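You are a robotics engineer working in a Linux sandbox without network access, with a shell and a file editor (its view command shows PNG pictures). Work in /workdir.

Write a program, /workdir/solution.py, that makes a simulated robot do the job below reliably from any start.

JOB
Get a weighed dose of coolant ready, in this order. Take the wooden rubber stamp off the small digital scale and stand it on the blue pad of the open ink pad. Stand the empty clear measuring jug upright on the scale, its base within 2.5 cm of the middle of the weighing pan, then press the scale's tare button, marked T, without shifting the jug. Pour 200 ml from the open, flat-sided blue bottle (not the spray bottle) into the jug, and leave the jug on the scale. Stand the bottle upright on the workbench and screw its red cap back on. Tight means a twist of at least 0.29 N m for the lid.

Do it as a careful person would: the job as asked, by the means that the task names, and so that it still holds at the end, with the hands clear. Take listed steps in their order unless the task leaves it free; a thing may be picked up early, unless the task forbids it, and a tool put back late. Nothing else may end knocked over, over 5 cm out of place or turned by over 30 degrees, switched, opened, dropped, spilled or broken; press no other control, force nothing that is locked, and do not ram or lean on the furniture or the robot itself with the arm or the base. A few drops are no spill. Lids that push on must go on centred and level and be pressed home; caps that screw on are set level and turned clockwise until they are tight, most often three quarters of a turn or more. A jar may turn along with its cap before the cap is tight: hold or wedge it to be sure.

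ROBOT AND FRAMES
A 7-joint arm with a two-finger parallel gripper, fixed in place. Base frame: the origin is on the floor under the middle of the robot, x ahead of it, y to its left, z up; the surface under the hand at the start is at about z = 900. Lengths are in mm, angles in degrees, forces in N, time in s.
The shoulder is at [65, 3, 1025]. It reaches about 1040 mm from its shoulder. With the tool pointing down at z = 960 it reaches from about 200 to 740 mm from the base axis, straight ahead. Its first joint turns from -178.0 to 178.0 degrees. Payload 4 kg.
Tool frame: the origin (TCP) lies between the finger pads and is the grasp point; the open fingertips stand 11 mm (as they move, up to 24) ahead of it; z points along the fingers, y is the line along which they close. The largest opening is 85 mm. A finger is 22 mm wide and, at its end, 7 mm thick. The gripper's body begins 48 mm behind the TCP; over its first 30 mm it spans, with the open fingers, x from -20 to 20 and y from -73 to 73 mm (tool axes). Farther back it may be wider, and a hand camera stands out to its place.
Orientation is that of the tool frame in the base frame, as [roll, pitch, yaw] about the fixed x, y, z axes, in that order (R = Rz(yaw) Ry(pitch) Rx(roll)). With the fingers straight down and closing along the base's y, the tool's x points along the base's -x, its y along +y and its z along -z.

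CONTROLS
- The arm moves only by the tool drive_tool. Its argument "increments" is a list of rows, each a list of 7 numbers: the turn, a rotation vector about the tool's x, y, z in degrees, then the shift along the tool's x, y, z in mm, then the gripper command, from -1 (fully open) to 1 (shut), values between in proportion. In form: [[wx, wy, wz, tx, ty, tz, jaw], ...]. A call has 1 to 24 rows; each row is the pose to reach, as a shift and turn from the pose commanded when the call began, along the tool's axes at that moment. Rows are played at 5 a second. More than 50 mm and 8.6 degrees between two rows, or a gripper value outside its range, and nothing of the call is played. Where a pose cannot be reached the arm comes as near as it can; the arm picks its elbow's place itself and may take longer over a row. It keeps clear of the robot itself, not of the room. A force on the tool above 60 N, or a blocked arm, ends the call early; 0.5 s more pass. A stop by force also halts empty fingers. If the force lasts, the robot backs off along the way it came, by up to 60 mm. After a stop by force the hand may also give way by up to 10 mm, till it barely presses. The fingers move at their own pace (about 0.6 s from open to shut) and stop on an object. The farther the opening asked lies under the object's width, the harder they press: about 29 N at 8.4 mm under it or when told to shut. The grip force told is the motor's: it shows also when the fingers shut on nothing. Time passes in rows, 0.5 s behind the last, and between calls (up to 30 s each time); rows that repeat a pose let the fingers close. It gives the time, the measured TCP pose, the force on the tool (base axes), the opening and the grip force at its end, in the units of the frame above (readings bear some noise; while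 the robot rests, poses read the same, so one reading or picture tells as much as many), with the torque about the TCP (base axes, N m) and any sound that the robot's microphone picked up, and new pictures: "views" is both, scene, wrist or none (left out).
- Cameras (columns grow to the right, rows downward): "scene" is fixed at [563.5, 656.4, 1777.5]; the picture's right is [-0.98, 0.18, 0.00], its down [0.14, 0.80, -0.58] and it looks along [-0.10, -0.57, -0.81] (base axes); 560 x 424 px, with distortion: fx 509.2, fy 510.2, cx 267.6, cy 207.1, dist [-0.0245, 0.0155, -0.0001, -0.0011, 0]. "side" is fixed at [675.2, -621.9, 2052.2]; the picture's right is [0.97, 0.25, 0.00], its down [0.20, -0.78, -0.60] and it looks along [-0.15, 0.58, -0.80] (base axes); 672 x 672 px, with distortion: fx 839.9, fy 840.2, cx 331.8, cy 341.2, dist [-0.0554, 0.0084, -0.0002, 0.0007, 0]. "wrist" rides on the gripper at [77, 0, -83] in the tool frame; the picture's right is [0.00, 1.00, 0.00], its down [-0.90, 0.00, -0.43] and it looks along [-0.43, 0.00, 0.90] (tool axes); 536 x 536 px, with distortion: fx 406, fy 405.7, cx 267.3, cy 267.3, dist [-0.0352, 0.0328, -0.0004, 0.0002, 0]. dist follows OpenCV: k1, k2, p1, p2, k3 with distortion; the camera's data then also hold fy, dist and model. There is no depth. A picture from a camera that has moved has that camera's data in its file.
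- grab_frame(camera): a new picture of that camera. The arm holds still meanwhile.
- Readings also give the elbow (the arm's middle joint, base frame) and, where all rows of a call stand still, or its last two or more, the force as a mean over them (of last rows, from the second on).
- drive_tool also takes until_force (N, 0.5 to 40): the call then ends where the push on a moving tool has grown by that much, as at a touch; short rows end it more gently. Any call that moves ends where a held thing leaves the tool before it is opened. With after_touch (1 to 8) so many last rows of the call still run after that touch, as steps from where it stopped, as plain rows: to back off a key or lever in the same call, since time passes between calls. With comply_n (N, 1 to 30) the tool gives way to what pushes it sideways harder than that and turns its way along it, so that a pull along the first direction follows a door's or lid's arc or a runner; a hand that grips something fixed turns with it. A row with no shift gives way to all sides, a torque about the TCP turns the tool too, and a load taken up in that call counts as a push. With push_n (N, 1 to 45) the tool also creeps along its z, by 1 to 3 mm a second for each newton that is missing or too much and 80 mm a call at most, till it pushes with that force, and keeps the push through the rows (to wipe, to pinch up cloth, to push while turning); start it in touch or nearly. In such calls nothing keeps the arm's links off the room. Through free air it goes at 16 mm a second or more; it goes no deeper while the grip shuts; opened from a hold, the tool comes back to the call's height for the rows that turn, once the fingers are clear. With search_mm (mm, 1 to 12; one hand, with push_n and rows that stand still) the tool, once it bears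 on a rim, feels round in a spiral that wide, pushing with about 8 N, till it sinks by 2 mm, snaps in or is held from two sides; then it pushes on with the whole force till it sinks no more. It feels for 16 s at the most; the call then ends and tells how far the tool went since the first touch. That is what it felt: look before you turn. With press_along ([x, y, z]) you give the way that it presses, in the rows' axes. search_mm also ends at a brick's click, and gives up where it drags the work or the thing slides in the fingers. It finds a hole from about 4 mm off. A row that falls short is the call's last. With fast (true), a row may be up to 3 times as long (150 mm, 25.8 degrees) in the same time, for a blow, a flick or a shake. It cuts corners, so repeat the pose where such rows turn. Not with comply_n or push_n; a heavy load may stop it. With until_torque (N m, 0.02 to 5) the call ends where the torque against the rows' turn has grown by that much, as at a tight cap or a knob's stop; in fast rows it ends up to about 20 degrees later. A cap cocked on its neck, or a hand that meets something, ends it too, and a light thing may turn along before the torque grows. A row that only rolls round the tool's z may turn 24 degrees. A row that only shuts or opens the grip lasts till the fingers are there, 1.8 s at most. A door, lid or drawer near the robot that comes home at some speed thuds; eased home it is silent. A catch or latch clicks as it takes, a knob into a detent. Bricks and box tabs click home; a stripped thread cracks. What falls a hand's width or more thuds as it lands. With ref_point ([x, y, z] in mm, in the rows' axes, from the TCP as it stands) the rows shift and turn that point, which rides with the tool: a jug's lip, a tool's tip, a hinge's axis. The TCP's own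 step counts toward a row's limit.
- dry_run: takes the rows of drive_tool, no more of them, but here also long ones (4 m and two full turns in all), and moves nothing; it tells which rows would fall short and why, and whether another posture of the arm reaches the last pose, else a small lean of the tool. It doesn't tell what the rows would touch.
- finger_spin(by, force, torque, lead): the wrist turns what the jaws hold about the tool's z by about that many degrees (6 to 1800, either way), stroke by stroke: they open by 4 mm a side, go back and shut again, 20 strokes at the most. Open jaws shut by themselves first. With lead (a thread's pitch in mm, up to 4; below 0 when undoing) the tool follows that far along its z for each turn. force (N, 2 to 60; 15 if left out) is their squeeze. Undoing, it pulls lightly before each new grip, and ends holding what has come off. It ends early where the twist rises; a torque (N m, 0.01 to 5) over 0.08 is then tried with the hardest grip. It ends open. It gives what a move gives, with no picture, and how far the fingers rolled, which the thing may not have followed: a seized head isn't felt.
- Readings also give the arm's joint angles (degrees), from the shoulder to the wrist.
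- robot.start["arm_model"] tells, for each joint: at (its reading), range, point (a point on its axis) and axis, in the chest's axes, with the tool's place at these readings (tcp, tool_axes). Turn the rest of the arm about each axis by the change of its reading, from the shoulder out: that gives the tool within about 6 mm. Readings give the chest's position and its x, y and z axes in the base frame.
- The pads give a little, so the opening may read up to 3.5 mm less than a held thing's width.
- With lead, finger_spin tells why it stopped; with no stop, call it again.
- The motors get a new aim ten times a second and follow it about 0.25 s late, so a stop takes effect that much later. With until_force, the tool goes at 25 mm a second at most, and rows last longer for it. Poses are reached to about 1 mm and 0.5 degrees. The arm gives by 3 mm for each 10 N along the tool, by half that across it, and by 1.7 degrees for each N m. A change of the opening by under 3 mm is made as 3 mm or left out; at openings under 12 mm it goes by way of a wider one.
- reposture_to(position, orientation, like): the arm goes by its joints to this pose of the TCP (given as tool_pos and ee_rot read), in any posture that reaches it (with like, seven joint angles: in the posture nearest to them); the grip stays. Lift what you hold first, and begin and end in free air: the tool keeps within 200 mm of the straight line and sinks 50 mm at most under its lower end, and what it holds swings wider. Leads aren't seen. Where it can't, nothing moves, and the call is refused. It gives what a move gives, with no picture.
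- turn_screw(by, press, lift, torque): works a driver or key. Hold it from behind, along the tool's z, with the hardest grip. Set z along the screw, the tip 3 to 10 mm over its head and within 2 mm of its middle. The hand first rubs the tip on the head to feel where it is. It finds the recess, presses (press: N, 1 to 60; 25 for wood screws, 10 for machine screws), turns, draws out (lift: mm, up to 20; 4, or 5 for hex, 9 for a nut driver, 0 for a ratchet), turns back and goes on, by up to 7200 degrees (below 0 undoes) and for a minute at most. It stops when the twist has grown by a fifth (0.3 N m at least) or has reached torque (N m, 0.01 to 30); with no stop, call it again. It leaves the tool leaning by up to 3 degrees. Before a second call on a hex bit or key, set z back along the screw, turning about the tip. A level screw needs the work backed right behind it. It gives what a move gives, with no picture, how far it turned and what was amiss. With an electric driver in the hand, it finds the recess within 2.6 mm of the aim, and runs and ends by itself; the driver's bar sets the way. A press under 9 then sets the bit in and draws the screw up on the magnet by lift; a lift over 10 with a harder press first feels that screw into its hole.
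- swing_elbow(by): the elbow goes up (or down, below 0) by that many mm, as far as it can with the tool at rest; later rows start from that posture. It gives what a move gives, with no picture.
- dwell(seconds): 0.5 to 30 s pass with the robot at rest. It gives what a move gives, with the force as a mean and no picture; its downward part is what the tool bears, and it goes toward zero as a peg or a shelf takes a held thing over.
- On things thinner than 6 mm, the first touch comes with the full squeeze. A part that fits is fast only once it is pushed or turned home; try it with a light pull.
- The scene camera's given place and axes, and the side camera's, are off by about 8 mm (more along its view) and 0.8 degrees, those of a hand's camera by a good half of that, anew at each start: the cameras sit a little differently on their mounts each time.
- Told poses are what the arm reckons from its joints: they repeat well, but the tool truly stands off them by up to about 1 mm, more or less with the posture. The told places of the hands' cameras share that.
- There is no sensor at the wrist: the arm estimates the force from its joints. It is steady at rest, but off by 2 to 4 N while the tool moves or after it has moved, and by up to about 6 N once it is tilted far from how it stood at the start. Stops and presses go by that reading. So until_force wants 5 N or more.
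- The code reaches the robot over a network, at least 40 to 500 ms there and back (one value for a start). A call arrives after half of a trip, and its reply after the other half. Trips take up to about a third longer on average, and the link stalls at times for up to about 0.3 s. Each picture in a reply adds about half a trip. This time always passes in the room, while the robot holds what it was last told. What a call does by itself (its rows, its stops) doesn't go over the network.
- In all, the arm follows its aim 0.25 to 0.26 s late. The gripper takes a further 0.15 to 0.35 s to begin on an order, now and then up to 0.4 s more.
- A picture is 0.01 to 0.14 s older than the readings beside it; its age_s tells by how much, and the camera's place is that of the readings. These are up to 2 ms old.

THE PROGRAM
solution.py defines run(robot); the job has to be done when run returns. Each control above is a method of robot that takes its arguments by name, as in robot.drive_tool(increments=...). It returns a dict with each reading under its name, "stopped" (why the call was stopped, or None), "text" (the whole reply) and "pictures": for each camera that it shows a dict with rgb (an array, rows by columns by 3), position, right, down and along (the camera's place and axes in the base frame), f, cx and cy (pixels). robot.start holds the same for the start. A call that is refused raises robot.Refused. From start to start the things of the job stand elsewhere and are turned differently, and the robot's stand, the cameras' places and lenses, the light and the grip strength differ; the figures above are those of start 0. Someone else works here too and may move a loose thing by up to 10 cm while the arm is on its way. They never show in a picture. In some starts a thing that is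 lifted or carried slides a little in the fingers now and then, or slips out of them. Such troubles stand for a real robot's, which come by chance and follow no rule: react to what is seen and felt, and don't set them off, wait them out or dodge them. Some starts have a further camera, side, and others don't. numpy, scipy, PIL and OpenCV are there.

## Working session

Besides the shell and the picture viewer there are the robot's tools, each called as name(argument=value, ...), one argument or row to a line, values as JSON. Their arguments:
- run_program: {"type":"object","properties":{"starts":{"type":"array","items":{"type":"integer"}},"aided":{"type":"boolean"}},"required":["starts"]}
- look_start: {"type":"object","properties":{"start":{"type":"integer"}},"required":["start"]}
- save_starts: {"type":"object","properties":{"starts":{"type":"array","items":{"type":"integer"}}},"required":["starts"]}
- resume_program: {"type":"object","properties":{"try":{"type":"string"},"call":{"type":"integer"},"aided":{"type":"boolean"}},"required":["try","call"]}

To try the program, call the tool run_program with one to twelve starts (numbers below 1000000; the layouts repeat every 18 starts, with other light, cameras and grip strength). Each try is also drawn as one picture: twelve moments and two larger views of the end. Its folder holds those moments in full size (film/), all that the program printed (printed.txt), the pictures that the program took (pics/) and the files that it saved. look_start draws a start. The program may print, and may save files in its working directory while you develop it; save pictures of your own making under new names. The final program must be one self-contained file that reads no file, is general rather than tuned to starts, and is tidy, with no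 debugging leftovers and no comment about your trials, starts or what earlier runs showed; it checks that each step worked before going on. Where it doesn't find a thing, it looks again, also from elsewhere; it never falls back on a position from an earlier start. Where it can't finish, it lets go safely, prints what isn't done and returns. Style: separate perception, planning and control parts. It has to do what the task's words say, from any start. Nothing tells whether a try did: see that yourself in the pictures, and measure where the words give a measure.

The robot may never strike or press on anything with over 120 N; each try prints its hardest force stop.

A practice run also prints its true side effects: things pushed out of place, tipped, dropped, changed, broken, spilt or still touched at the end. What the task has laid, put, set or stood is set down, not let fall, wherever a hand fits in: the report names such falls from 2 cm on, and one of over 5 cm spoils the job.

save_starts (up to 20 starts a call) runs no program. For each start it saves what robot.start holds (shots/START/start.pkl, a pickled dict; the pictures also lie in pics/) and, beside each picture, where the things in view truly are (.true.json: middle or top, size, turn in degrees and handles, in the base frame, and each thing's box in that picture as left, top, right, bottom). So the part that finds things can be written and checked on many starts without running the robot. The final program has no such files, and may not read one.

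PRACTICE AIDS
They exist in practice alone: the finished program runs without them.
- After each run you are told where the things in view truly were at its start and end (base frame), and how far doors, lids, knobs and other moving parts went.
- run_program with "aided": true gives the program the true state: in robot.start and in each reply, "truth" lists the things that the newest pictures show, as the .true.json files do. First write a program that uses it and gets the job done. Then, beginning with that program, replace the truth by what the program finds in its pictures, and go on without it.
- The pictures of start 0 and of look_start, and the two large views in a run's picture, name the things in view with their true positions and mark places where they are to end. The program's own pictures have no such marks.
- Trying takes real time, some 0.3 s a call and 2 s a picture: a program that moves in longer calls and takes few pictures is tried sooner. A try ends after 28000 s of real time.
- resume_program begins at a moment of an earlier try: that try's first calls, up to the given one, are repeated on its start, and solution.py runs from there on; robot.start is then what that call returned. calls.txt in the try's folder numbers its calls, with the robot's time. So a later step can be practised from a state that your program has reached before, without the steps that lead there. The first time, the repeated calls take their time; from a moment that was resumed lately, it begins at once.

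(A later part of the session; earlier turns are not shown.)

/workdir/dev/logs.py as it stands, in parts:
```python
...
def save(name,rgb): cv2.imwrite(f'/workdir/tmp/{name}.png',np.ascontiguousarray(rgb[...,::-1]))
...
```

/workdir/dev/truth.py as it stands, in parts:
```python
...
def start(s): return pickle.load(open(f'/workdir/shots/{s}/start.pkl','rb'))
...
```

```bash
cd /workdir; sed -n 1,130p src/20_planning.py; sed -n 84,100p runs/039_start2042/calls.txt; sed -n 140,150p runs/039_start2042/calls.txt
```

```text
# ======================================================================================
# Planning
# ======================================================================================

# The room that each thing takes up: boxes (low corner, high corner, radius of the upright
# edges) in the thing's frame. The frame of the sheet folder lies under its red grip and also
# carries what is built in with it: the press, the cabinet, the deburring machine and the wall.
SOLIDS = {
    "scale": [((-128, -85, 0), (92, 85, 19), 15)],
    "stamp": [((-31, -16, 0), (31, 16, 20), 2), ((-16, -16, 20), (16, 16, 78), 16)],
    "pad": [((-55, -36, 0), (55, 108, 16), 2)],
    "jug": [((-55, -55, 0), (55, 55, 70), 55), ((-61, -61, 70), (61, 61, 146), 61),
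            ((-74, -15, 120), (-50, 15, 146), 10), ((50, -10, 25), (101, 10, 135), 2)],
    "bottle": [((-59, -29, 0), (59, 29, 165), 12), ((-48, -26, 165), (48, 26, 185), 15),
               ((-32, -23, 185), (32, 23, 200), 20), ((-18, -18, 200), (18, 18, 223), 18)],
    "cap": [((-20, -20, 0), (20, 20, 22), 20)],
    "spray": [((-48, -48, 0), (48, 48, 160), 48), ((-72, -72, 160), (72, 72, 245), 72)],
    "folder": [((176, -133, 0), (326, 133, 97), 2), ((140, -106, 60), (178, 106, 85), 2),
               ((-14, -87, 30), (14, 87, 58), 2), ((0, -87, 35), (148, -73, 66), 2),
               ((0, 73, 35), (148, 87, 66), 2),
               ((258, -106, 90), (312, 106, 202), 2), ((280, -68, 165), (396, 68, 195), 22),
               ((13, 260, 0), (273, 415, 45), 2), ((58, 280, 0), (263, 380, 260), 2),
               ((103, 275, 200), (148, 315, 490), 2), ((493, 50, 0), (654, 460, 330), 2),
               ((-10, -1400, 0), (320, -980, 260), 2), ((654, -1500, 0), (900, 600, 1500), 2)],
}
ROBOT_SOLIDS = [((-900, 148, 700), (-21, 216, 1800), 34),     # the stand's mast, and no way round it
                ((-156, 80, 1480), (40, 276, 1515), 98),      # the mast's head, however it is turned
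                ((-176, 60, 1515), (60, 296, 1600), 118)]

HOVER = 110.0           # how far before a grasp the hand stops to look
RETREAT = 80.0
ROOM = 22.0             # clearance sought on the way
OVER_CLUTTER, OVER_THINGS, OVER_ALL = BENCH + 35, BENCH + 250, BENCH + 450      # heights for travel
CAP_GRIP = 29.0         # height of the tool's origin over the foot of the held cap
CAP_BERTH = 110.0       # how far from the cap the bottle must stand for the hand to pass
BODY_GRIP = shift(-14.5, 0, 108) @ hand(0, 82)       # so deep that the palm backs the bottle
BODY_LEAD = np.array([shift(-70, 0, 290) @ hand(0, 58), shift(-40, 0, 215) @ hand(0, 80),
                      shift(-30, 0, 114) @ hand(0, 82)])
SAFE_TILT, FIRST_TILT, LAST_TILT = 25.0, 50.0, 95.0

KNOB_WIDTH, RIM_WIDTH, HANDLE_WIDTH, NECK_WIDTH, BODY_WIDTH, CAP_WIDTH = 31.5, 6.0, 9.0, 34.0, 57.0, 39.5

Plan = namedtuple("Plan", "posture opening width grip lead way")
Tip = namedtuple("Tip", "posture merit arc")
Pour = namedtuple("Pour", "bottle plan route arc")


class Kinematics:
    """The seven-joint arm. All methods work on stacks of postures."""

    UPPER, FORE, HAND = 420.76, 314.34, 309.5
    LINKS = np.array([[0, 0, 0], [0, -5.38, 0], [0, -6.4, 210.38], [0, 6.38, 210.38],
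                      [0, 6.4, 208.44], [0, 0.2, 105.9], [0, 0.15, 167.5], [0, 0, 142.0]])
    AXES = ((2, 1), (1, 1), (2, -1), (1, 1), (2, -1), (1, 1), (2, -1))      # axis and sense
    LOW = np.array([-175, -126, -175, 2, -175, -117, -175.0])
    HIGH = np.array([175, 126, 175, 145, 175, 117, 175.0])
    CRANK = np.array([0, 0, 0, 0, -25, -28, 28, 28, 18, 0, 0, 0])       # the links lie side by side at the elbow
    ELBOW_SWINGS = np.radians(np.arange(-84, 85, 14.0))

    def __init__(self, chest):
        self.shoulder = np.asarray(chest, float) + [60, 0, 0]

    def forward(self, joints):
        """The tool's frame, a point on each joint's axis, and the axes."""
        angles = np.radians(joints)
        stack = angles.shape[:-1]
        basis = np.tile(np.eye(3), stack + (1, 1))
        point, points, axes = self.shoulder, [], []
        for joint, (axis, sense) in enumerate(self.AXES):
            point = point + basis @ self.LINKS[joint]
            points.append(point)
            axes.append(sense * basis[..., axis])
            cos, sin = np.cos(angles[..., joint, None]), sense * np.sin(angles[..., joint, None])
            i, j = (axis + 1) % 3, (axis + 2) % 3
            basis[..., i], basis[..., j] = (cos * basis[..., i] + sin * basis[..., j],
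                                            cos * basis[..., j] - sin * basis[..., i])
        tool = np.tile(np.eye(4), stack + (1, 1))
        tool[..., :3, :3] = basis * [-1, -1, 1]
        tool[..., :3, 3] = point + basis @ self.LINKS[7]
        return tool, np.stack(points, -2), np.stack(axes, -2)

    def postures(self, tools):
        """For each tool frame a choice of postures that reach it; NaN where it is too far."""
        wrist = (tools[..., :3, 3] - self.HAND * tools[..., :3, 2] - self.shoulder)[..., None, :]
        far, out = norm(wrist, axis=-1, keepdims=True), unit(wrist)
        with np.errstate(invalid="ignore"):
            bend = np.arccos((far ** 2 - self.UPPER ** 2 - self.FORE ** 2) / (2 * self.UPPER * self.FORE))
            rise = np.arccos((far ** 2 + self.UPPER ** 2 - self.FORE ** 2) / (2 * far * self.UPPER))
        above = unit(UP - out * out[..., 2:])
        swings = self.ELBOW_SWINGS[:, None]
        toward_elbow = above * np.cos(swings) + np.cross(out, above) * np.sin(swings)
        hinge = np.cross(toward_elbow, out)

        def link(angle):
            along = out * np.cos(angle) + toward_elbow * np.sin(angle)
            return np.stack([np.cross(hinge, along), hinge, along], -1)

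        def zyz(m, flip):
            return (np.arctan2(flip * m[..., 1, 2], flip * m[..., 0, 2]),
                    flip * np.arccos(np.clip(m[..., 2, 2], -1, 1)),
                    np.arctan2(flip * m[..., 2, 1], -flip * m[..., 2, 0]))

        upper = link(rise)
        rest = np.swapaxes(link(rise - bend), -1, -2) @ (tools[..., None, :3, :3] * [-1, -1, 1])
        found = []
        for shoulder_flip, wrist_flip in itertools.product((1, -1), repeat=2):
            (q1, q2, q3), (q5, q6, q7) = zyz(upper, shoulder_flip), zyz(rest, wrist_flip)
            found.append(np.stack([q1, q2, -q3, bend[..., 0] + 0 * q1, -q5, q6, -q7], -1))
        return np.degrees(np.concatenate(found, -2))

    def slack(self, joints):
        """How far a posture is from the joints' stops and from the arm's full stretch."""
        slack = np.minimum(joints - self.LOW, self.HIGH - joints).min(-1)
        return np.nan_to_num(np.minimum(slack, 0.7 * (joints[..., 3] - 14)), nan=-99.0)

    def track(self, joints, path):
        """The postures that the drive takes along a path, and whether it keeps to the path."""
        lever, trace = 300.0, []
        keeps = np.ones(len(joints), bool)
        for goal in path:
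            before = joints
            for _ in range(2):
                tool, points, axes = self.forward(joints)
                twist = np.cross(tool[:, :3, :3], goal[:3, :3], axisa=1, axisb=0).sum(1) / 2
                error = np.hstack([goal[:3, 3] - tool[:, :3, 3], lever * twist])
                effect = np.concatenate([np.cross(axes, tool[:, None, :3, 3] - points), lever * axes], 2)
                gram = np.swapaxes(effect, 1, 2) @ effect + 60 * np.eye(6)
                joints = joints + np.degrees(effect @ np.linalg.solve(gram, error[..., None]))[..., 0]
            keeps &= (norm(error, axis=1) < 12) & (np.abs(joints - before).max(1) < 18)
            trace.append(joints)
84 169.1 s drive_tool
85 171.8 s reposture_to
86 174.5 s reposture_to
87 174.6 s grab_frame
88 176.5 s drive_tool
89 176.6 s grab_frame
90 181.6 s drive_tool
91 183.0 s drive_tool
92 185.0 s drive_tool
93 186.9 s drive_tool
94 192.0 s reposture_to
95 197.3 s reposture_to
96 198.2 s drive_tool
97 198.3 s grab_frame
98 198.6 s grab_frame
99 198.8 s grab_frame
100 202.8 s drive_tool
140 240.9 s drive_tool
141 241.8 s drive_tool
142 242.8 s drive_tool
143 244.0 s drive_tool
144 245.1 s drive_tool
145 246.1 s drive_tool
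146 247.0 s drive_tool
147 251.0 s drive_tool
148 256.3 s reposture_to
149 265.1 s reposture_to
150 266.2 s dwell
```

```bash
cd /workdir; sed -n 236,400p src/20_planning.py; sed -n 560,619p src/20_planning.py
```

```text
    def __init__(self, kinematics, places):
        self.kinematics = kinematics
        self.places = places
        self.camera = WRIST_CAMERA
        self.chance = np.random.default_rng(0)
        self.leeway = 0             # with more of it, margins shrink and choices vary

    def _whim(self, count):
        return 8 * min(self.leeway, 2) * self.chance.random(count)

    # ---- clearances

    def room(self, centres, radii, ignore=()):
        """The least clearance in each set (last axis but one) of spheres."""
        least = np.full(centres.shape[:-1], 150.0)
        things = [(frame, SOLIDS[name]) for name, frame in self.places.items() if name not in ignore]
        for frame, boxes in things + [(np.eye(4), ROBOT_SOLIDS)]:
            x, y, z = np.moveaxis(apply(inv(frame), centres), -1, 0)
            for low, high, corner in boxes:
                over = np.maximum(low[2] - z, z - high[2])
                ahead = np.maximum(low[0] - x, x - high[0])
                aside = np.maximum(low[1] - y, y - high[1])
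                near = np.maximum(np.maximum(ahead, aside), over) < least
                ahead, aside, over = ahead[near] + corner, aside[near] + corner, over[near]
                level = self._box_distance(ahead, aside) - corner
                least[near] = np.minimum(least[near], self._box_distance(level, over))
        return (least - radii).min(-1)

    @staticmethod
    def _box_distance(a, b):
        return np.hypot(np.maximum(a, 0), np.maximum(b, 0)) + np.minimum(np.maximum(a, b), 0)

    def sweep(self, frames, spheres, ignore=()):
        return self.room(apply(frames, spheres[:, :3]), spheres[:, 3], ignore)

    def arm_room(self, joints, ignore=()):
        """The clearance of the arm's links from the room, and of the hand from the arm."""
        tool, points, axes = self.kinematics.forward(joints)
        shoulder, elbow, wrist = (points[..., i, None, :] for i in (1, 3, 5))
        shares = np.linspace(0, 1, 6)[:, None]
        upper, fore = shoulder + shares * (elbow - shoulder), elbow + shares * (wrist - elbow)
        links = np.concatenate([upper, fore], -2) + self.kinematics.CRANK[:, None] * axes[..., 3, None, :]
        trunk = np.concatenate([upper, shoulder - 70 * UP, shoulder - 140 * UP], -2)
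        spheres = hand_spheres(OPEN / 2)
        gaps = norm(apply(tool, spheres[:, :3])[..., None, :, :] - trunk[..., None, :], axis=-1)
        own = (gaps - spheres[:, 3]).min((-1, -2)) - 55
        return np.minimum.reduce([self.room(links, 52.0, ignore), links[..., 2].min(-1) - 52 - BENCH, own])

    # ---- postures and free travel

    def _traces(self, keys, ignore):
        """All the ways in which the arm gets along the keys, and the merit of each."""
        choice = self.kinematics.postures(keys[0])
        traces, keeps = self.kinematics.track(choice[self.kinematics.slack(choice) > 2], fill_path(keys))
        slack = self.kinematics.slack(traces).min(1)
        good = keeps & (slack > 2)
        if good.any():
            good[good] = self.arm_room(traces[good, ::2], ignore).min(1) > 15
        first = traces[good, 0]
        elbow_height = self.kinematics.forward(first)[1][:, 3, 2]
        merit = np.minimum(slack[good], 20) + 0.03 * elbow_height - 0.06 * np.abs(first[:, 2]) - 40 * (first[:, 5] < 0)
        return traces[good], merit + self._whim(len(first))

    def posture_for(self, keys, joints, ignore=()):
        """The best posture in which to begin a path of the tool, or None."""
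        traces, merit = self._traces(keys, ignore)
        return traces[np.argmax(merit - 0.04 * norm(traces[:, 0] - joints, axis=1)), 0] if len(traces) else None

    def _route_faults(self, stops, spheres, ignore, upright, floor):
        """By how much each of some routes fails in clearance, joint range or uprightness, and its length."""
        shares = np.linspace(0, 1, int(np.clip(np.abs(np.diff(stops, axis=1)[..., :6]).max() / 4, 6, 30)))
        trace = np.concatenate([stops[:, [i]] + shares[:, None] * (stops[:, [i + 1]] - stops[:, [i]])
                                for i in range(stops.shape[1] - 1)], 1)
        tools = self.kinematics.forward(trace)[0]
        centres = apply(tools, spheres[:, :3])
        over_clutter = (centres[..., 2] - spheres[:, 3]).min(-1) - floor
        measures = [(np.minimum(self.room(centres, spheres[:, 3], ignore), over_clutter), 2 * ROOM),
                    (self.arm_room(trace, ignore), ROOM), (self.kinematics.slack(trace), 4)]
        if upright is not None:
            tilts = np.degrees(np.arccos(np.clip(tools[..., 2, :3] @ upright, -1, 1)))
            measures += [(-tilts, -SAFE_TILT), (-tools[..., 2, 3], -OVER_ALL - 60 * self.leeway)]
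        fault = 0
        for value, wanted in measures:
            for end in (0, -1):
                wanted = np.minimum(wanted, value[:, [end]] + 0.4 * norm(trace - trace[:, [end]], axis=-1))
            fault = fault + np.maximum(wanted - value - 4, 0).max(1)
        return fault, norm(np.diff(tools[..., :3, 3], axis=1), axis=-1).sum(1)

    def route(self, start, goal, spheres, ignore=(), upright=None, floor=OVER_CLUTTER):
        """The postures by which the arm gets from one posture to another, or None.

        `spheres` enclose the hand and its load; `upright` is a direction on the tool to keep up, for
        a load that is also to be carried low.
        """
        def lifted(joints, share):
            wrist = self.kinematics.forward(joints)[1][5]
            high = self.kinematics.overview(np.clip(self.kinematics.bearing_to(wrist), -85, 85))
            return joints + share * np.append((high - joints)[:6], 0)

        def judge(vias):
            stops = np.array([[start, *pair, goal] for pair in vias])
            faults, lengths = self._route_faults(stops, spheres, ignore, upright, floor)
            return faults, 10 * faults + 0.15 * lengths + np.abs(np.diff(stops, axis=1)).max(2).sum(1)

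        if not judge([[]])[0][0]:
            return [goal]
        vias = np.array([[lifted(start + part * (goal - start), a), lifted(goal + part * (start - goal), b)]
                         for part in (0, 0.3) for a, b in itertools.product((0.12, 0.3, 0.6, 1), repeat=2)])
        for spread in np.geomspace(16, 3, 18):
            faults, costs = judge(vias)
            best = vias[np.lexsort((costs, faults > 0))[:4]]
            if upright is None and not faults.all():
                break
            vias = np.vstack([best[:1], best.mean(0) + self.chance.normal(0, spread, (31, 2, 7))])
        return None if faults.all() else [*best[0], goal]

    def _ranked(self, costs, keys, opening, ignore, least_room=5.0):
        """The options whose key frames the hand fits into and the arm reaches, best first."""
        slack = self.kinematics.slack(self.kinematics.postures(keys)).max(-1).min(-1)
        room = np.full(len(keys), -np.inf)
        room[slack > 2] = self.sweep(keys[slack > 2], hand_spheres(opening), ignore).min(-1, initial=99)
        total = np.asarray(costs) + 1.5 * np.maximum(25 - room, 0) + 1.5 * np.maximum(15 - slack, 0)
        return [i for i in np.argsort(total + self._whim(len(keys))) if room[i] > least_room - 3 * self.leeway]

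    def viewpoint(self, point, joints, distance, swing=0.0, ignore=()):
        """A posture from which the hand's camera has a free view of a point, or None."""
        heading = self.kinematics.bearing_to(point) + swing
        options = list(itertools.product(range(-80, 81, 20), (10, 22, 35, 50, 65), (1, 0.8)))
        tools = np.array([hand(heading + yaw, lean) for yaw, lean, _ in options])
        for tool, (_, _, share) in zip(tools, options):
            tool[:3, 3] = point - apply(tool @ WRIST_CAMERA, share * distance * np.array([0, -0.12, 1]))
        costs = [0.2 * abs(yaw) + 0.4 * abs(lean - 25) + 60 * (1 - share) for yaw, lean, share in options]
        costs += np.maximum(OVER_THINGS - tools[:, 2, 3], 0)
        for i in self._ranked(costs, tools[:, None], OPEN, (), 2 * ROOM):
            sight = np.linspace(point, apply(tools[i], WRIST_CAMERA[:3, 3]), 12)[2:]
            posture = self.posture_for([tools[i]], joints)
            if posture is not None and self.room(sight, 0.0, ignore) > 15:
                return posture
        return None

    # ---- carrying

    def _way_out(self, name, grip, spheres, start):
        """Frames that bring a standing thing to where it can be lifted freely."""
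        low, best = shift(z=9) @ start, (-np.inf, [])
        ignore = (name, "scale", "pad") if start[2, 3] > BENCH + 5 else (name,)
        for reach, angle, swing in [(0, 0, 0), *itertools.product((50, 100, 150), range(0, 360, 24), (0, 25, -25))]:
            out = shift(*reach * turn("z", angle)[:3, 0]) @ low @ turn("z", swing)
            slide = self.sweep(fill_path([low, out], 15) @ grip, spheres, ignore)
            rise = self.sweep(fill_path([out, shift(z=70) @ out], 15) @ grip, spheres, ignore).min()
            slack = self.kinematics.slack(self.kinematics.postures(shift(z=50) @ out @ grip)).max()
            if not reach and rise > 15 and slack > 6:
                return []
            squeeze = min(slide.min() - min(slide[0], ROOM), 0) + min(rise - 7, 0)
            merit = (min(rise, ROOM) + 3 * squeeze + 3 * min(slack, 10) + 0.5 * np.minimum(slide[:4], ROOM).mean()
                     - 0.03 * reach - 0.15 * abs(swing))
            best = max(best, (merit, [low, out] if reach else []), key=lambda pair: pair[0])
        return best[1]

    def _ways(self, name, grip, spheres, start, end):
        """Free ways, short and low ones first, for a held thing from `start` to `end` in the air."""
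        across = unit(np.cross(UP, end[:3, 3] - start[:3, 3]))
        choices = itertools.product((55, 110, 180, 260), (0.5, 0.25, 0.75), (0, 70, -70, 150, -150, 240, -240))
        for height, share, offset in sorted(choices, key=lambda c: 1.3 * c[0] + abs(c[2])):
            up = at_height(start, max(BENCH + height, start[2, 3] + 35))
        tools = np.array([shift(*spot) @ shift(z=CAP_SEAT + 70) @ hand(self.kinematics.bearing_to(spot))
                          for spot in spots])
        column = spots[:, None] + np.outer([10, 70, 140], UP)
        return ((self.kinematics.slack(self.kinematics.postures(tools)).max(-1) > 6)
                & (self.room(column, 0.0, ("bottle",)) > 72 - 3 * self.leeway)
                & (norm(spots - self.places["cap"][:3, 3], axis=1) > CAP_BERTH - 6 * self.leeway))

    def _tips(self):
        """The ways in which the arm can tip the bottle over the jug."""
        for side in (1, -1):
            arc = PourArc(self.places["scale"], self.places["jug"], self.camera, side)
            for apex in np.arange(LAST_TILT, 78, -2):
                arc.apex, arc.last_tilt = apex, min(apex + 8, LAST_TILT)
                tools = (arc.frames(SAFE_TILT, apex) + arc.frames(apex, arc.last_tilt)) @ BODY_GRIP
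                traces, merits = self._traces(tools, ("bottle",))
                if len(traces) and self.sweep(tools, hand_spheres(BODY_WIDTH), ("bottle",)).min() > 10:
                    yield from (Tip(trace[0], merit + apex, arc) for trace, merit in zip(traces, merits))
                    break

    def pours_from(self, bottles, costs, joints):
        """Pours, best first, for those frames of the bottle at which the hand can take its body."""
        keys = np.array(bottles)[:, None] @ np.array([*BODY_LEAD, BODY_GRIP])
        tips = list(self._tips())
        spheres = laden_spheres("bottle", BODY_GRIP, BODY_WIDTH)
        for i in self._ranked(costs, keys, OPEN, ("bottle",), 15.0)[:200]:
            lifted = shift(z=110) @ bottles[i]
            taking = zip(*self._traces([*keys[i], lifted @ BODY_GRIP], ("bottle",)))
            pairs = [(0.04 * norm(trace[0] - joints) + 0.15 * norm(trace[-1] - tip.posture) - merit - tip.merit,
                      trace, tip) for trace, merit in taking for tip in tips]
            for _, trace, tip in sorted(pairs, key=lambda pair: pair[0])[:1]:
                route = self.route(trace[-1], tip.posture, spheres, ("bottle",), BODY_GRIP[2, :3])
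                if route and self.route(joints, trace[0], hand_spheres(OPEN), ("bottle",)):
                    plan = Plan(trace[0], OPEN, BODY_WIDTH, BODY_GRIP, BODY_LEAD, [lifted])
                    yield Pour(bottles[i], plan, route, tip.arc)

    def pour(self, joints):
        """A pour that takes the bottle where it stands, or None."""
        bottle = self.places["bottle"]
        if not self._suits_capping(bottle[None, :3, 3])[0]:
            return None
        return next(self.pours_from([bottle, bottle @ turn("z", 180)], [0, 0], joints), None)

    def restand_bottle(self, are_bare, joints):
        """A plan that stands the bottle where it can be poured from and capped, or None."""
        here = self.places["bottle"]
        steps = np.arange(-400, 401, 25.0)
        spots = here[:3, 3] + [(x, y, 0) for x in steps for y in steps]
        spots = spots[are_bare(spots, 62)]
        for wobble in ring(8, 0, count=4):
            spots = spots[self._suits_capping(spots + wobble)] if len(spots) else spots
        spots = spots[np.argsort(norm(spots - here[:3, 3], axis=1))[:40 + 30 * self.leeway]]
        goals = [standing(spot, yaw) for spot in spots for yaw in range(0, 360, 15)]
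        costs = [0.04 * apart(here, goal)[0] for goal in goals]
        for pour in self.pours_from(goals, costs, joints) if goals else ():
            plan = self.bottle_to(pour.bottle, joints)
            if plan is not None:
                return plan
        return None
```

```bash
cd /workdir; cp solution.py tmp/solution_039.py; cat > solution.py <<'EOF'
def run(robot):
    print(robot.start["text"][:900])
EOF
```

```text
(no output)
```

resume_program(
  try="039_start2042",
  call=93,
)

```text
start 2042: the program ran to its end; ended at 187 s after 0 calls; force stops 0; side effects: oil is still touched; picture: runs/040_start2042/film.png
truly, at the start (base frame, mm): rubber stamp middle [660.0, -75.0, 957.0], turned 45.0 degrees; ink top [845.0, 191.0, 914.0], turned 178.0 degrees; measuring jug middle [716.0, 324.0, 972.0], turned 45.0 degrees; bench scale pan top [660.0, -75.0, 918.0], turned -45.0 degrees; bench scale tare button middle [626.0, -188.0, 919.0], slid to -0.0 (shut 0.0, open 2.0); coolant bottle middle [505.0, 130.0, 1011.0], turned -84.0 degrees; workbench top top [754.0, 89.0, 900.0], turned -45.0 degrees; lid middle [361.0, 106.0, 911.0], turned 45.0 degrees; folder bending handle middle [288.0, 245.0, 962.0], turned to -0.0 degrees (shut 0.0, open 100.0); folder clamp middle [436.0, 393.0, 1064.0], turned to 80.0 degrees (shut 0.0, open 80.0)
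truly, at the end (base frame, mm): rubber stamp middle [847.0, 194.0, 953.0], turned -4.0 degrees; ink top [845.0, 191.0, 914.0], turned 178.0 degrees; measuring jug middle [670.0, -66.0, 990.0], turned 47.0 degrees; bench scale pan top [660.0, -75.0, 918.0], turned -45.0 degrees; bench scale tare button middle [626.0, -188.0, 919.0], slid to -0.0 (shut 0.0, open 2.0); coolant bottle middle [508.0, 130.0, 1121.0], turned -106.0 degrees; workbench top top [754.0, 89.0, 900.0], turned -45.0 degrees; lid middle [361.0, 106.0, 911.0], turned 45.0 degrees; folder clamp middle [436.0, 393.0, 1064.0], turned to 80.0 degrees (shut 0.0, open 80.0); folder bending handle middle [288.0, 245.0, 962.0], turned to -0.0 degrees (shut 0.0, open 100.0); bench scale middle [648.0, -88.0, 909.0], turned -45.0 degrees; ink pad middle [844.0, 155.0, 908.0], turned 178.0 degrees
truly, parts that move: bench scale tare button slides from 0 (shut) to 2 (open) mm: -0 at the start, -0 to 1.6 on the way, -0 at the end; folder bending handle turns from 0 (shut) to 100 (open) degrees: -0 at the start, -0 to -0 on the way, -0 at the end; folder clamp turns from 0 (shut) to 80 (open) degrees: 80 at the start, 80 to 80 on the way, 80 at the end; press lever turns from 0 (shut) to 80 (open) degrees: -0 at the start, -0 to -0 on the way, -0 at the end; press ram slides from 0 (shut) to 69 (open) mm: 0 at the start, 0 to 0 on the way, 0 at the end; degreaser bottle trigger turns from 0 (shut) to 20 (open) degrees: -0 at the start, -0 to -0 on the way, -0 at the end; top right parts cabinet drawer slides from 0 (shut) to 125 (open) mm: 0 at the start, 0 to 0 on the way, 0 at the end; middle right parts cabinet drawer slides from 0 (shut) to 125 (open) mm: 0 at the start, 0 to 0 on the way, 0 at the end
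clock: 186.9
tool_pos: [503.4, 114.0, 1117.6]
ee_rot: [178.3, -82.0, 76.7]
wrist_force: [0.0, 0.2, -9.8]
moment: [0.01, 0.01, -0.04]
finger_gap: 57.4
finger_force: 25.6
joint angles: [108.4, -82.2, 73.4, 111.9, 17.3, 37.8, 58.0]
elbow: [201.2, -392.1, 1088.0]
joints allow a turn about the tool's z of: [310.0, -160.0]
chest position: [0.1, 0.3, 1024.8]
chest axes: [[1.0, 0.0, -0.0002], [0.0, 1.0, -0.0001], [0.0002, 0.0001, 1.0]]
```

resume_program(
  try="039_start2042",
  call=148,
)

```text
start 2042: the program ran to its end; ended at 256 s after 0 calls; force stops 0; side effects: oil is still touched; picture: runs/041_start2042/film.png
truly, at the start (base frame, mm): rubber stamp middle [660.0, -75.0, 957.0], turned 45.0 degrees; ink top [845.0, 191.0, 914.0], turned 178.0 degrees; measuring jug middle [716.0, 324.0, 972.0], turned 45.0 degrees; bench scale pan top [660.0, -75.0, 918.0], turned -45.0 degrees; bench scale tare button middle [626.0, -188.0, 919.0], slid to -0.0 (shut 0.0, open 2.0); coolant bottle middle [505.0, 130.0, 1011.0], turned -84.0 degrees; workbench top top [754.0, 89.0, 900.0], turned -45.0 degrees; lid middle [361.0, 106.0, 911.0], turned 45.0 degrees; folder bending handle middle [288.0, 245.0, 962.0], turned to -0.0 degrees (shut 0.0, open 100.0); folder clamp middle [436.0, 393.0, 1064.0], turned to 80.0 degrees (shut 0.0, open 80.0)
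truly, at the end (base frame, mm): rubber stamp middle [847.0, 194.0, 953.0], turned -4.0 degrees; ink top [845.0, 191.0, 914.0], turned 178.0 degrees; measuring jug middle [670.0, -66.0, 990.0], turned 47.0 degrees; bench scale pan top [660.0, -75.0, 918.0], turned -45.0 degrees; bench scale tare button middle [626.0, -188.0, 919.0], slid to -0.0 (shut 0.0, open 2.0); coolant bottle middle [492.0, 32.0, 1212.0], turned -161.0 degrees; workbench top top [754.0, 89.0, 900.0], turned -45.0 degrees; lid middle [361.0, 106.0, 911.0], turned 45.0 degrees; bench scale middle [648.0, -88.0, 909.0], turned -45.0 degrees; folder bending handle middle [288.0, 245.0, 962.0], turned to -0.0 degrees (shut 0.0, open 100.0); folder clamp middle [436.0, 393.0, 1064.0], turned to 80.0 degrees (shut 0.0, open 80.0)
truly, parts that move: bench scale tare button slides from 0 (shut) to 2 (open) mm: -0 at the start, -0 to -0 on the way, -0 at the end; folder bending handle turns from 0 (shut) to 100 (open) degrees: -0 at the start, -0 to -0 on the way, -0 at the end; folder clamp turns from 0 (shut) to 80 (open) degrees: 80 at the start, 80 to 80 on the way, 80 at the end
clock: 256.3
tool_pos: [476.5, 27.0, 1216.3]
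ee_rot: [-175.4, -56.2, 14.2]
wrist_force: [-0.9, 1.0, -6.4]
moment: [-0.18, -0.05, -0.32]
finger_gap: 57.4
finger_force: 25.6
joint angles: [70.6, -38.2, 40.0, 115.6, 42.9, 41.3, -26.5]
elbow: [-18.8, -245.1, 1358.0]
chest position: [0.0, 0.2, 1024.8]
chest axes: [[1.0, 0.0, -0.0001], [0.0, 1.0, 0.0], [0.0001, 0.0, 1.0]]
```

resume_program(
  try="039_start2042",
  call=149,
)

```text
start 2042: the program ran to its end; ended at 265 s after 0 calls; force stops 0; side effects: oil is still touched; picture: runs/042_start2042/film.png
truly, at the start (base frame, mm): rubber stamp middle [660.0, -75.0, 957.0], turned 45.0 degrees; ink top [845.0, 191.0, 914.0], turned 178.0 degrees; measuring jug middle [716.0, 324.0, 972.0], turned 45.0 degrees; bench scale pan top [660.0, -75.0, 918.0], turned -45.0 degrees; bench scale tare button middle [626.0, -188.0, 919.0], slid to -0.0 (shut 0.0, open 2.0); coolant bottle middle [505.0, 130.0, 1011.0], turned -84.0 degrees; workbench top top [754.0, 89.0, 900.0], turned -45.0 degrees; lid middle [361.0, 106.0, 911.0], turned 45.0 degrees; folder bending handle middle [288.0, 245.0, 962.0], turned to -0.0 degrees (shut 0.0, open 100.0); folder clamp middle [436.0, 393.0, 1064.0], turned to 80.0 degrees (shut 0.0, open 80.0)
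truly, at the end (base frame, mm): rubber stamp middle [847.0, 194.0, 953.0], turned -4.0 degrees; ink top [845.0, 191.0, 914.0], turned 178.0 degrees; measuring jug middle [670.0, -66.0, 990.0], turned 47.0 degrees; bench scale tare button middle [626.0, -188.0, 919.0], slid to -0.0 (shut 0.0, open 2.0); coolant bottle middle [508.0, 130.0, 1120.0], turned -105.0 degrees; workbench top top [754.0, 89.0, 900.0], turned -45.0 degrees; lid middle [361.0, 106.0, 911.0], turned 45.0 degrees; folder clamp middle [436.0, 393.0, 1064.0], turned to 80.0 degrees (shut 0.0, open 80.0); folder bending handle middle [288.0, 245.0, 962.0], turned to -0.0 degrees (shut 0.0, open 100.0); bench scale middle [648.0, -88.0, 909.0], turned -45.0 degrees; ink pad middle [844.0, 155.0, 908.0], turned 178.0 degrees
truly, parts that move: bench scale tare button slides from 0 (shut) to 2 (open) mm: -0 at the start, -0 to -0 on the way, -0 at the end; folder bending handle turns from 0 (shut) to 100 (open) degrees: -0 at the start, -0 to -0 on the way, -0 at the end; folder clamp turns from 0 (shut) to 80 (open) degrees: 80 at the start, 80 to 80 on the way, 80 at the end
clock: 265.1
tool_pos: [503.0, 114.4, 1117.3]
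ee_rot: [177.7, -81.6, 77.5]
wrist_force: [-0.4, 0.9, -6.2]
moment: [-0.47, -0.04, 0.02]
finger_gap: 57.4
finger_force: 25.6
joint angles: [112.2, -41.1, 121.0, 111.7, -56.3, 62.0, 127.3]
elbow: [177.2, -247.1, 1345.0]
chest position: [0.0, 0.3, 1024.8]
chest axes: [[1.0, 0.0, -0.0001], [0.0, 1.0, -0.0001], [0.0001, 0.0001, 1.0]]
```

```bash
cd /workdir; cp tmp/solution_039.py solution.py; md5sum solution.py
```

```text
611a68caae03a4ac4695277a60658ff6  solution.py
```

```bash
cd /workdir; cat > tmp/ends.py <<'EOF'
import sys,glob
from PIL import Image, ImageDraw
runs=sorted(glob.glob(f'/workdir/runs/{sys.argv[1]}_start*'))
W,H=528,400; cols=3; rows=-(-len(runs)//cols)
out=Image.new('RGB',(cols*W,rows*H))
for i,r in enumerate(runs):
    fs=sorted(glob.glob(r+'/film/*'))
    im=Image.open(fs[-1]).convert('RGB'); 
    if i==0: print([f.split('/')[-1] for f in fs], im.size)
    im=im.resize((W,H)); ImageDraw.Draw(im).text((4,4),r[-4:],fill=(255,255,0))
    out.paste(im,(i%cols*W,i//cols*H))
out.save(f'/workdir/tmp/ends_{sys.argv[1]}.png')
EOF
python tmp/ends.py 039; cmp solution.py runs/039_start2041/solution.py && echo same
```

```text
['00_0s.png', '01_24s.png', '02_54s.png', '03_94s.png', '04_118s.png', '05_140s.png', '06_176s.png', '07_212s.png', '08_245s.png', '09_306s.png', '10_360s.png', '11_436s.png'] (640, 400)
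same
```

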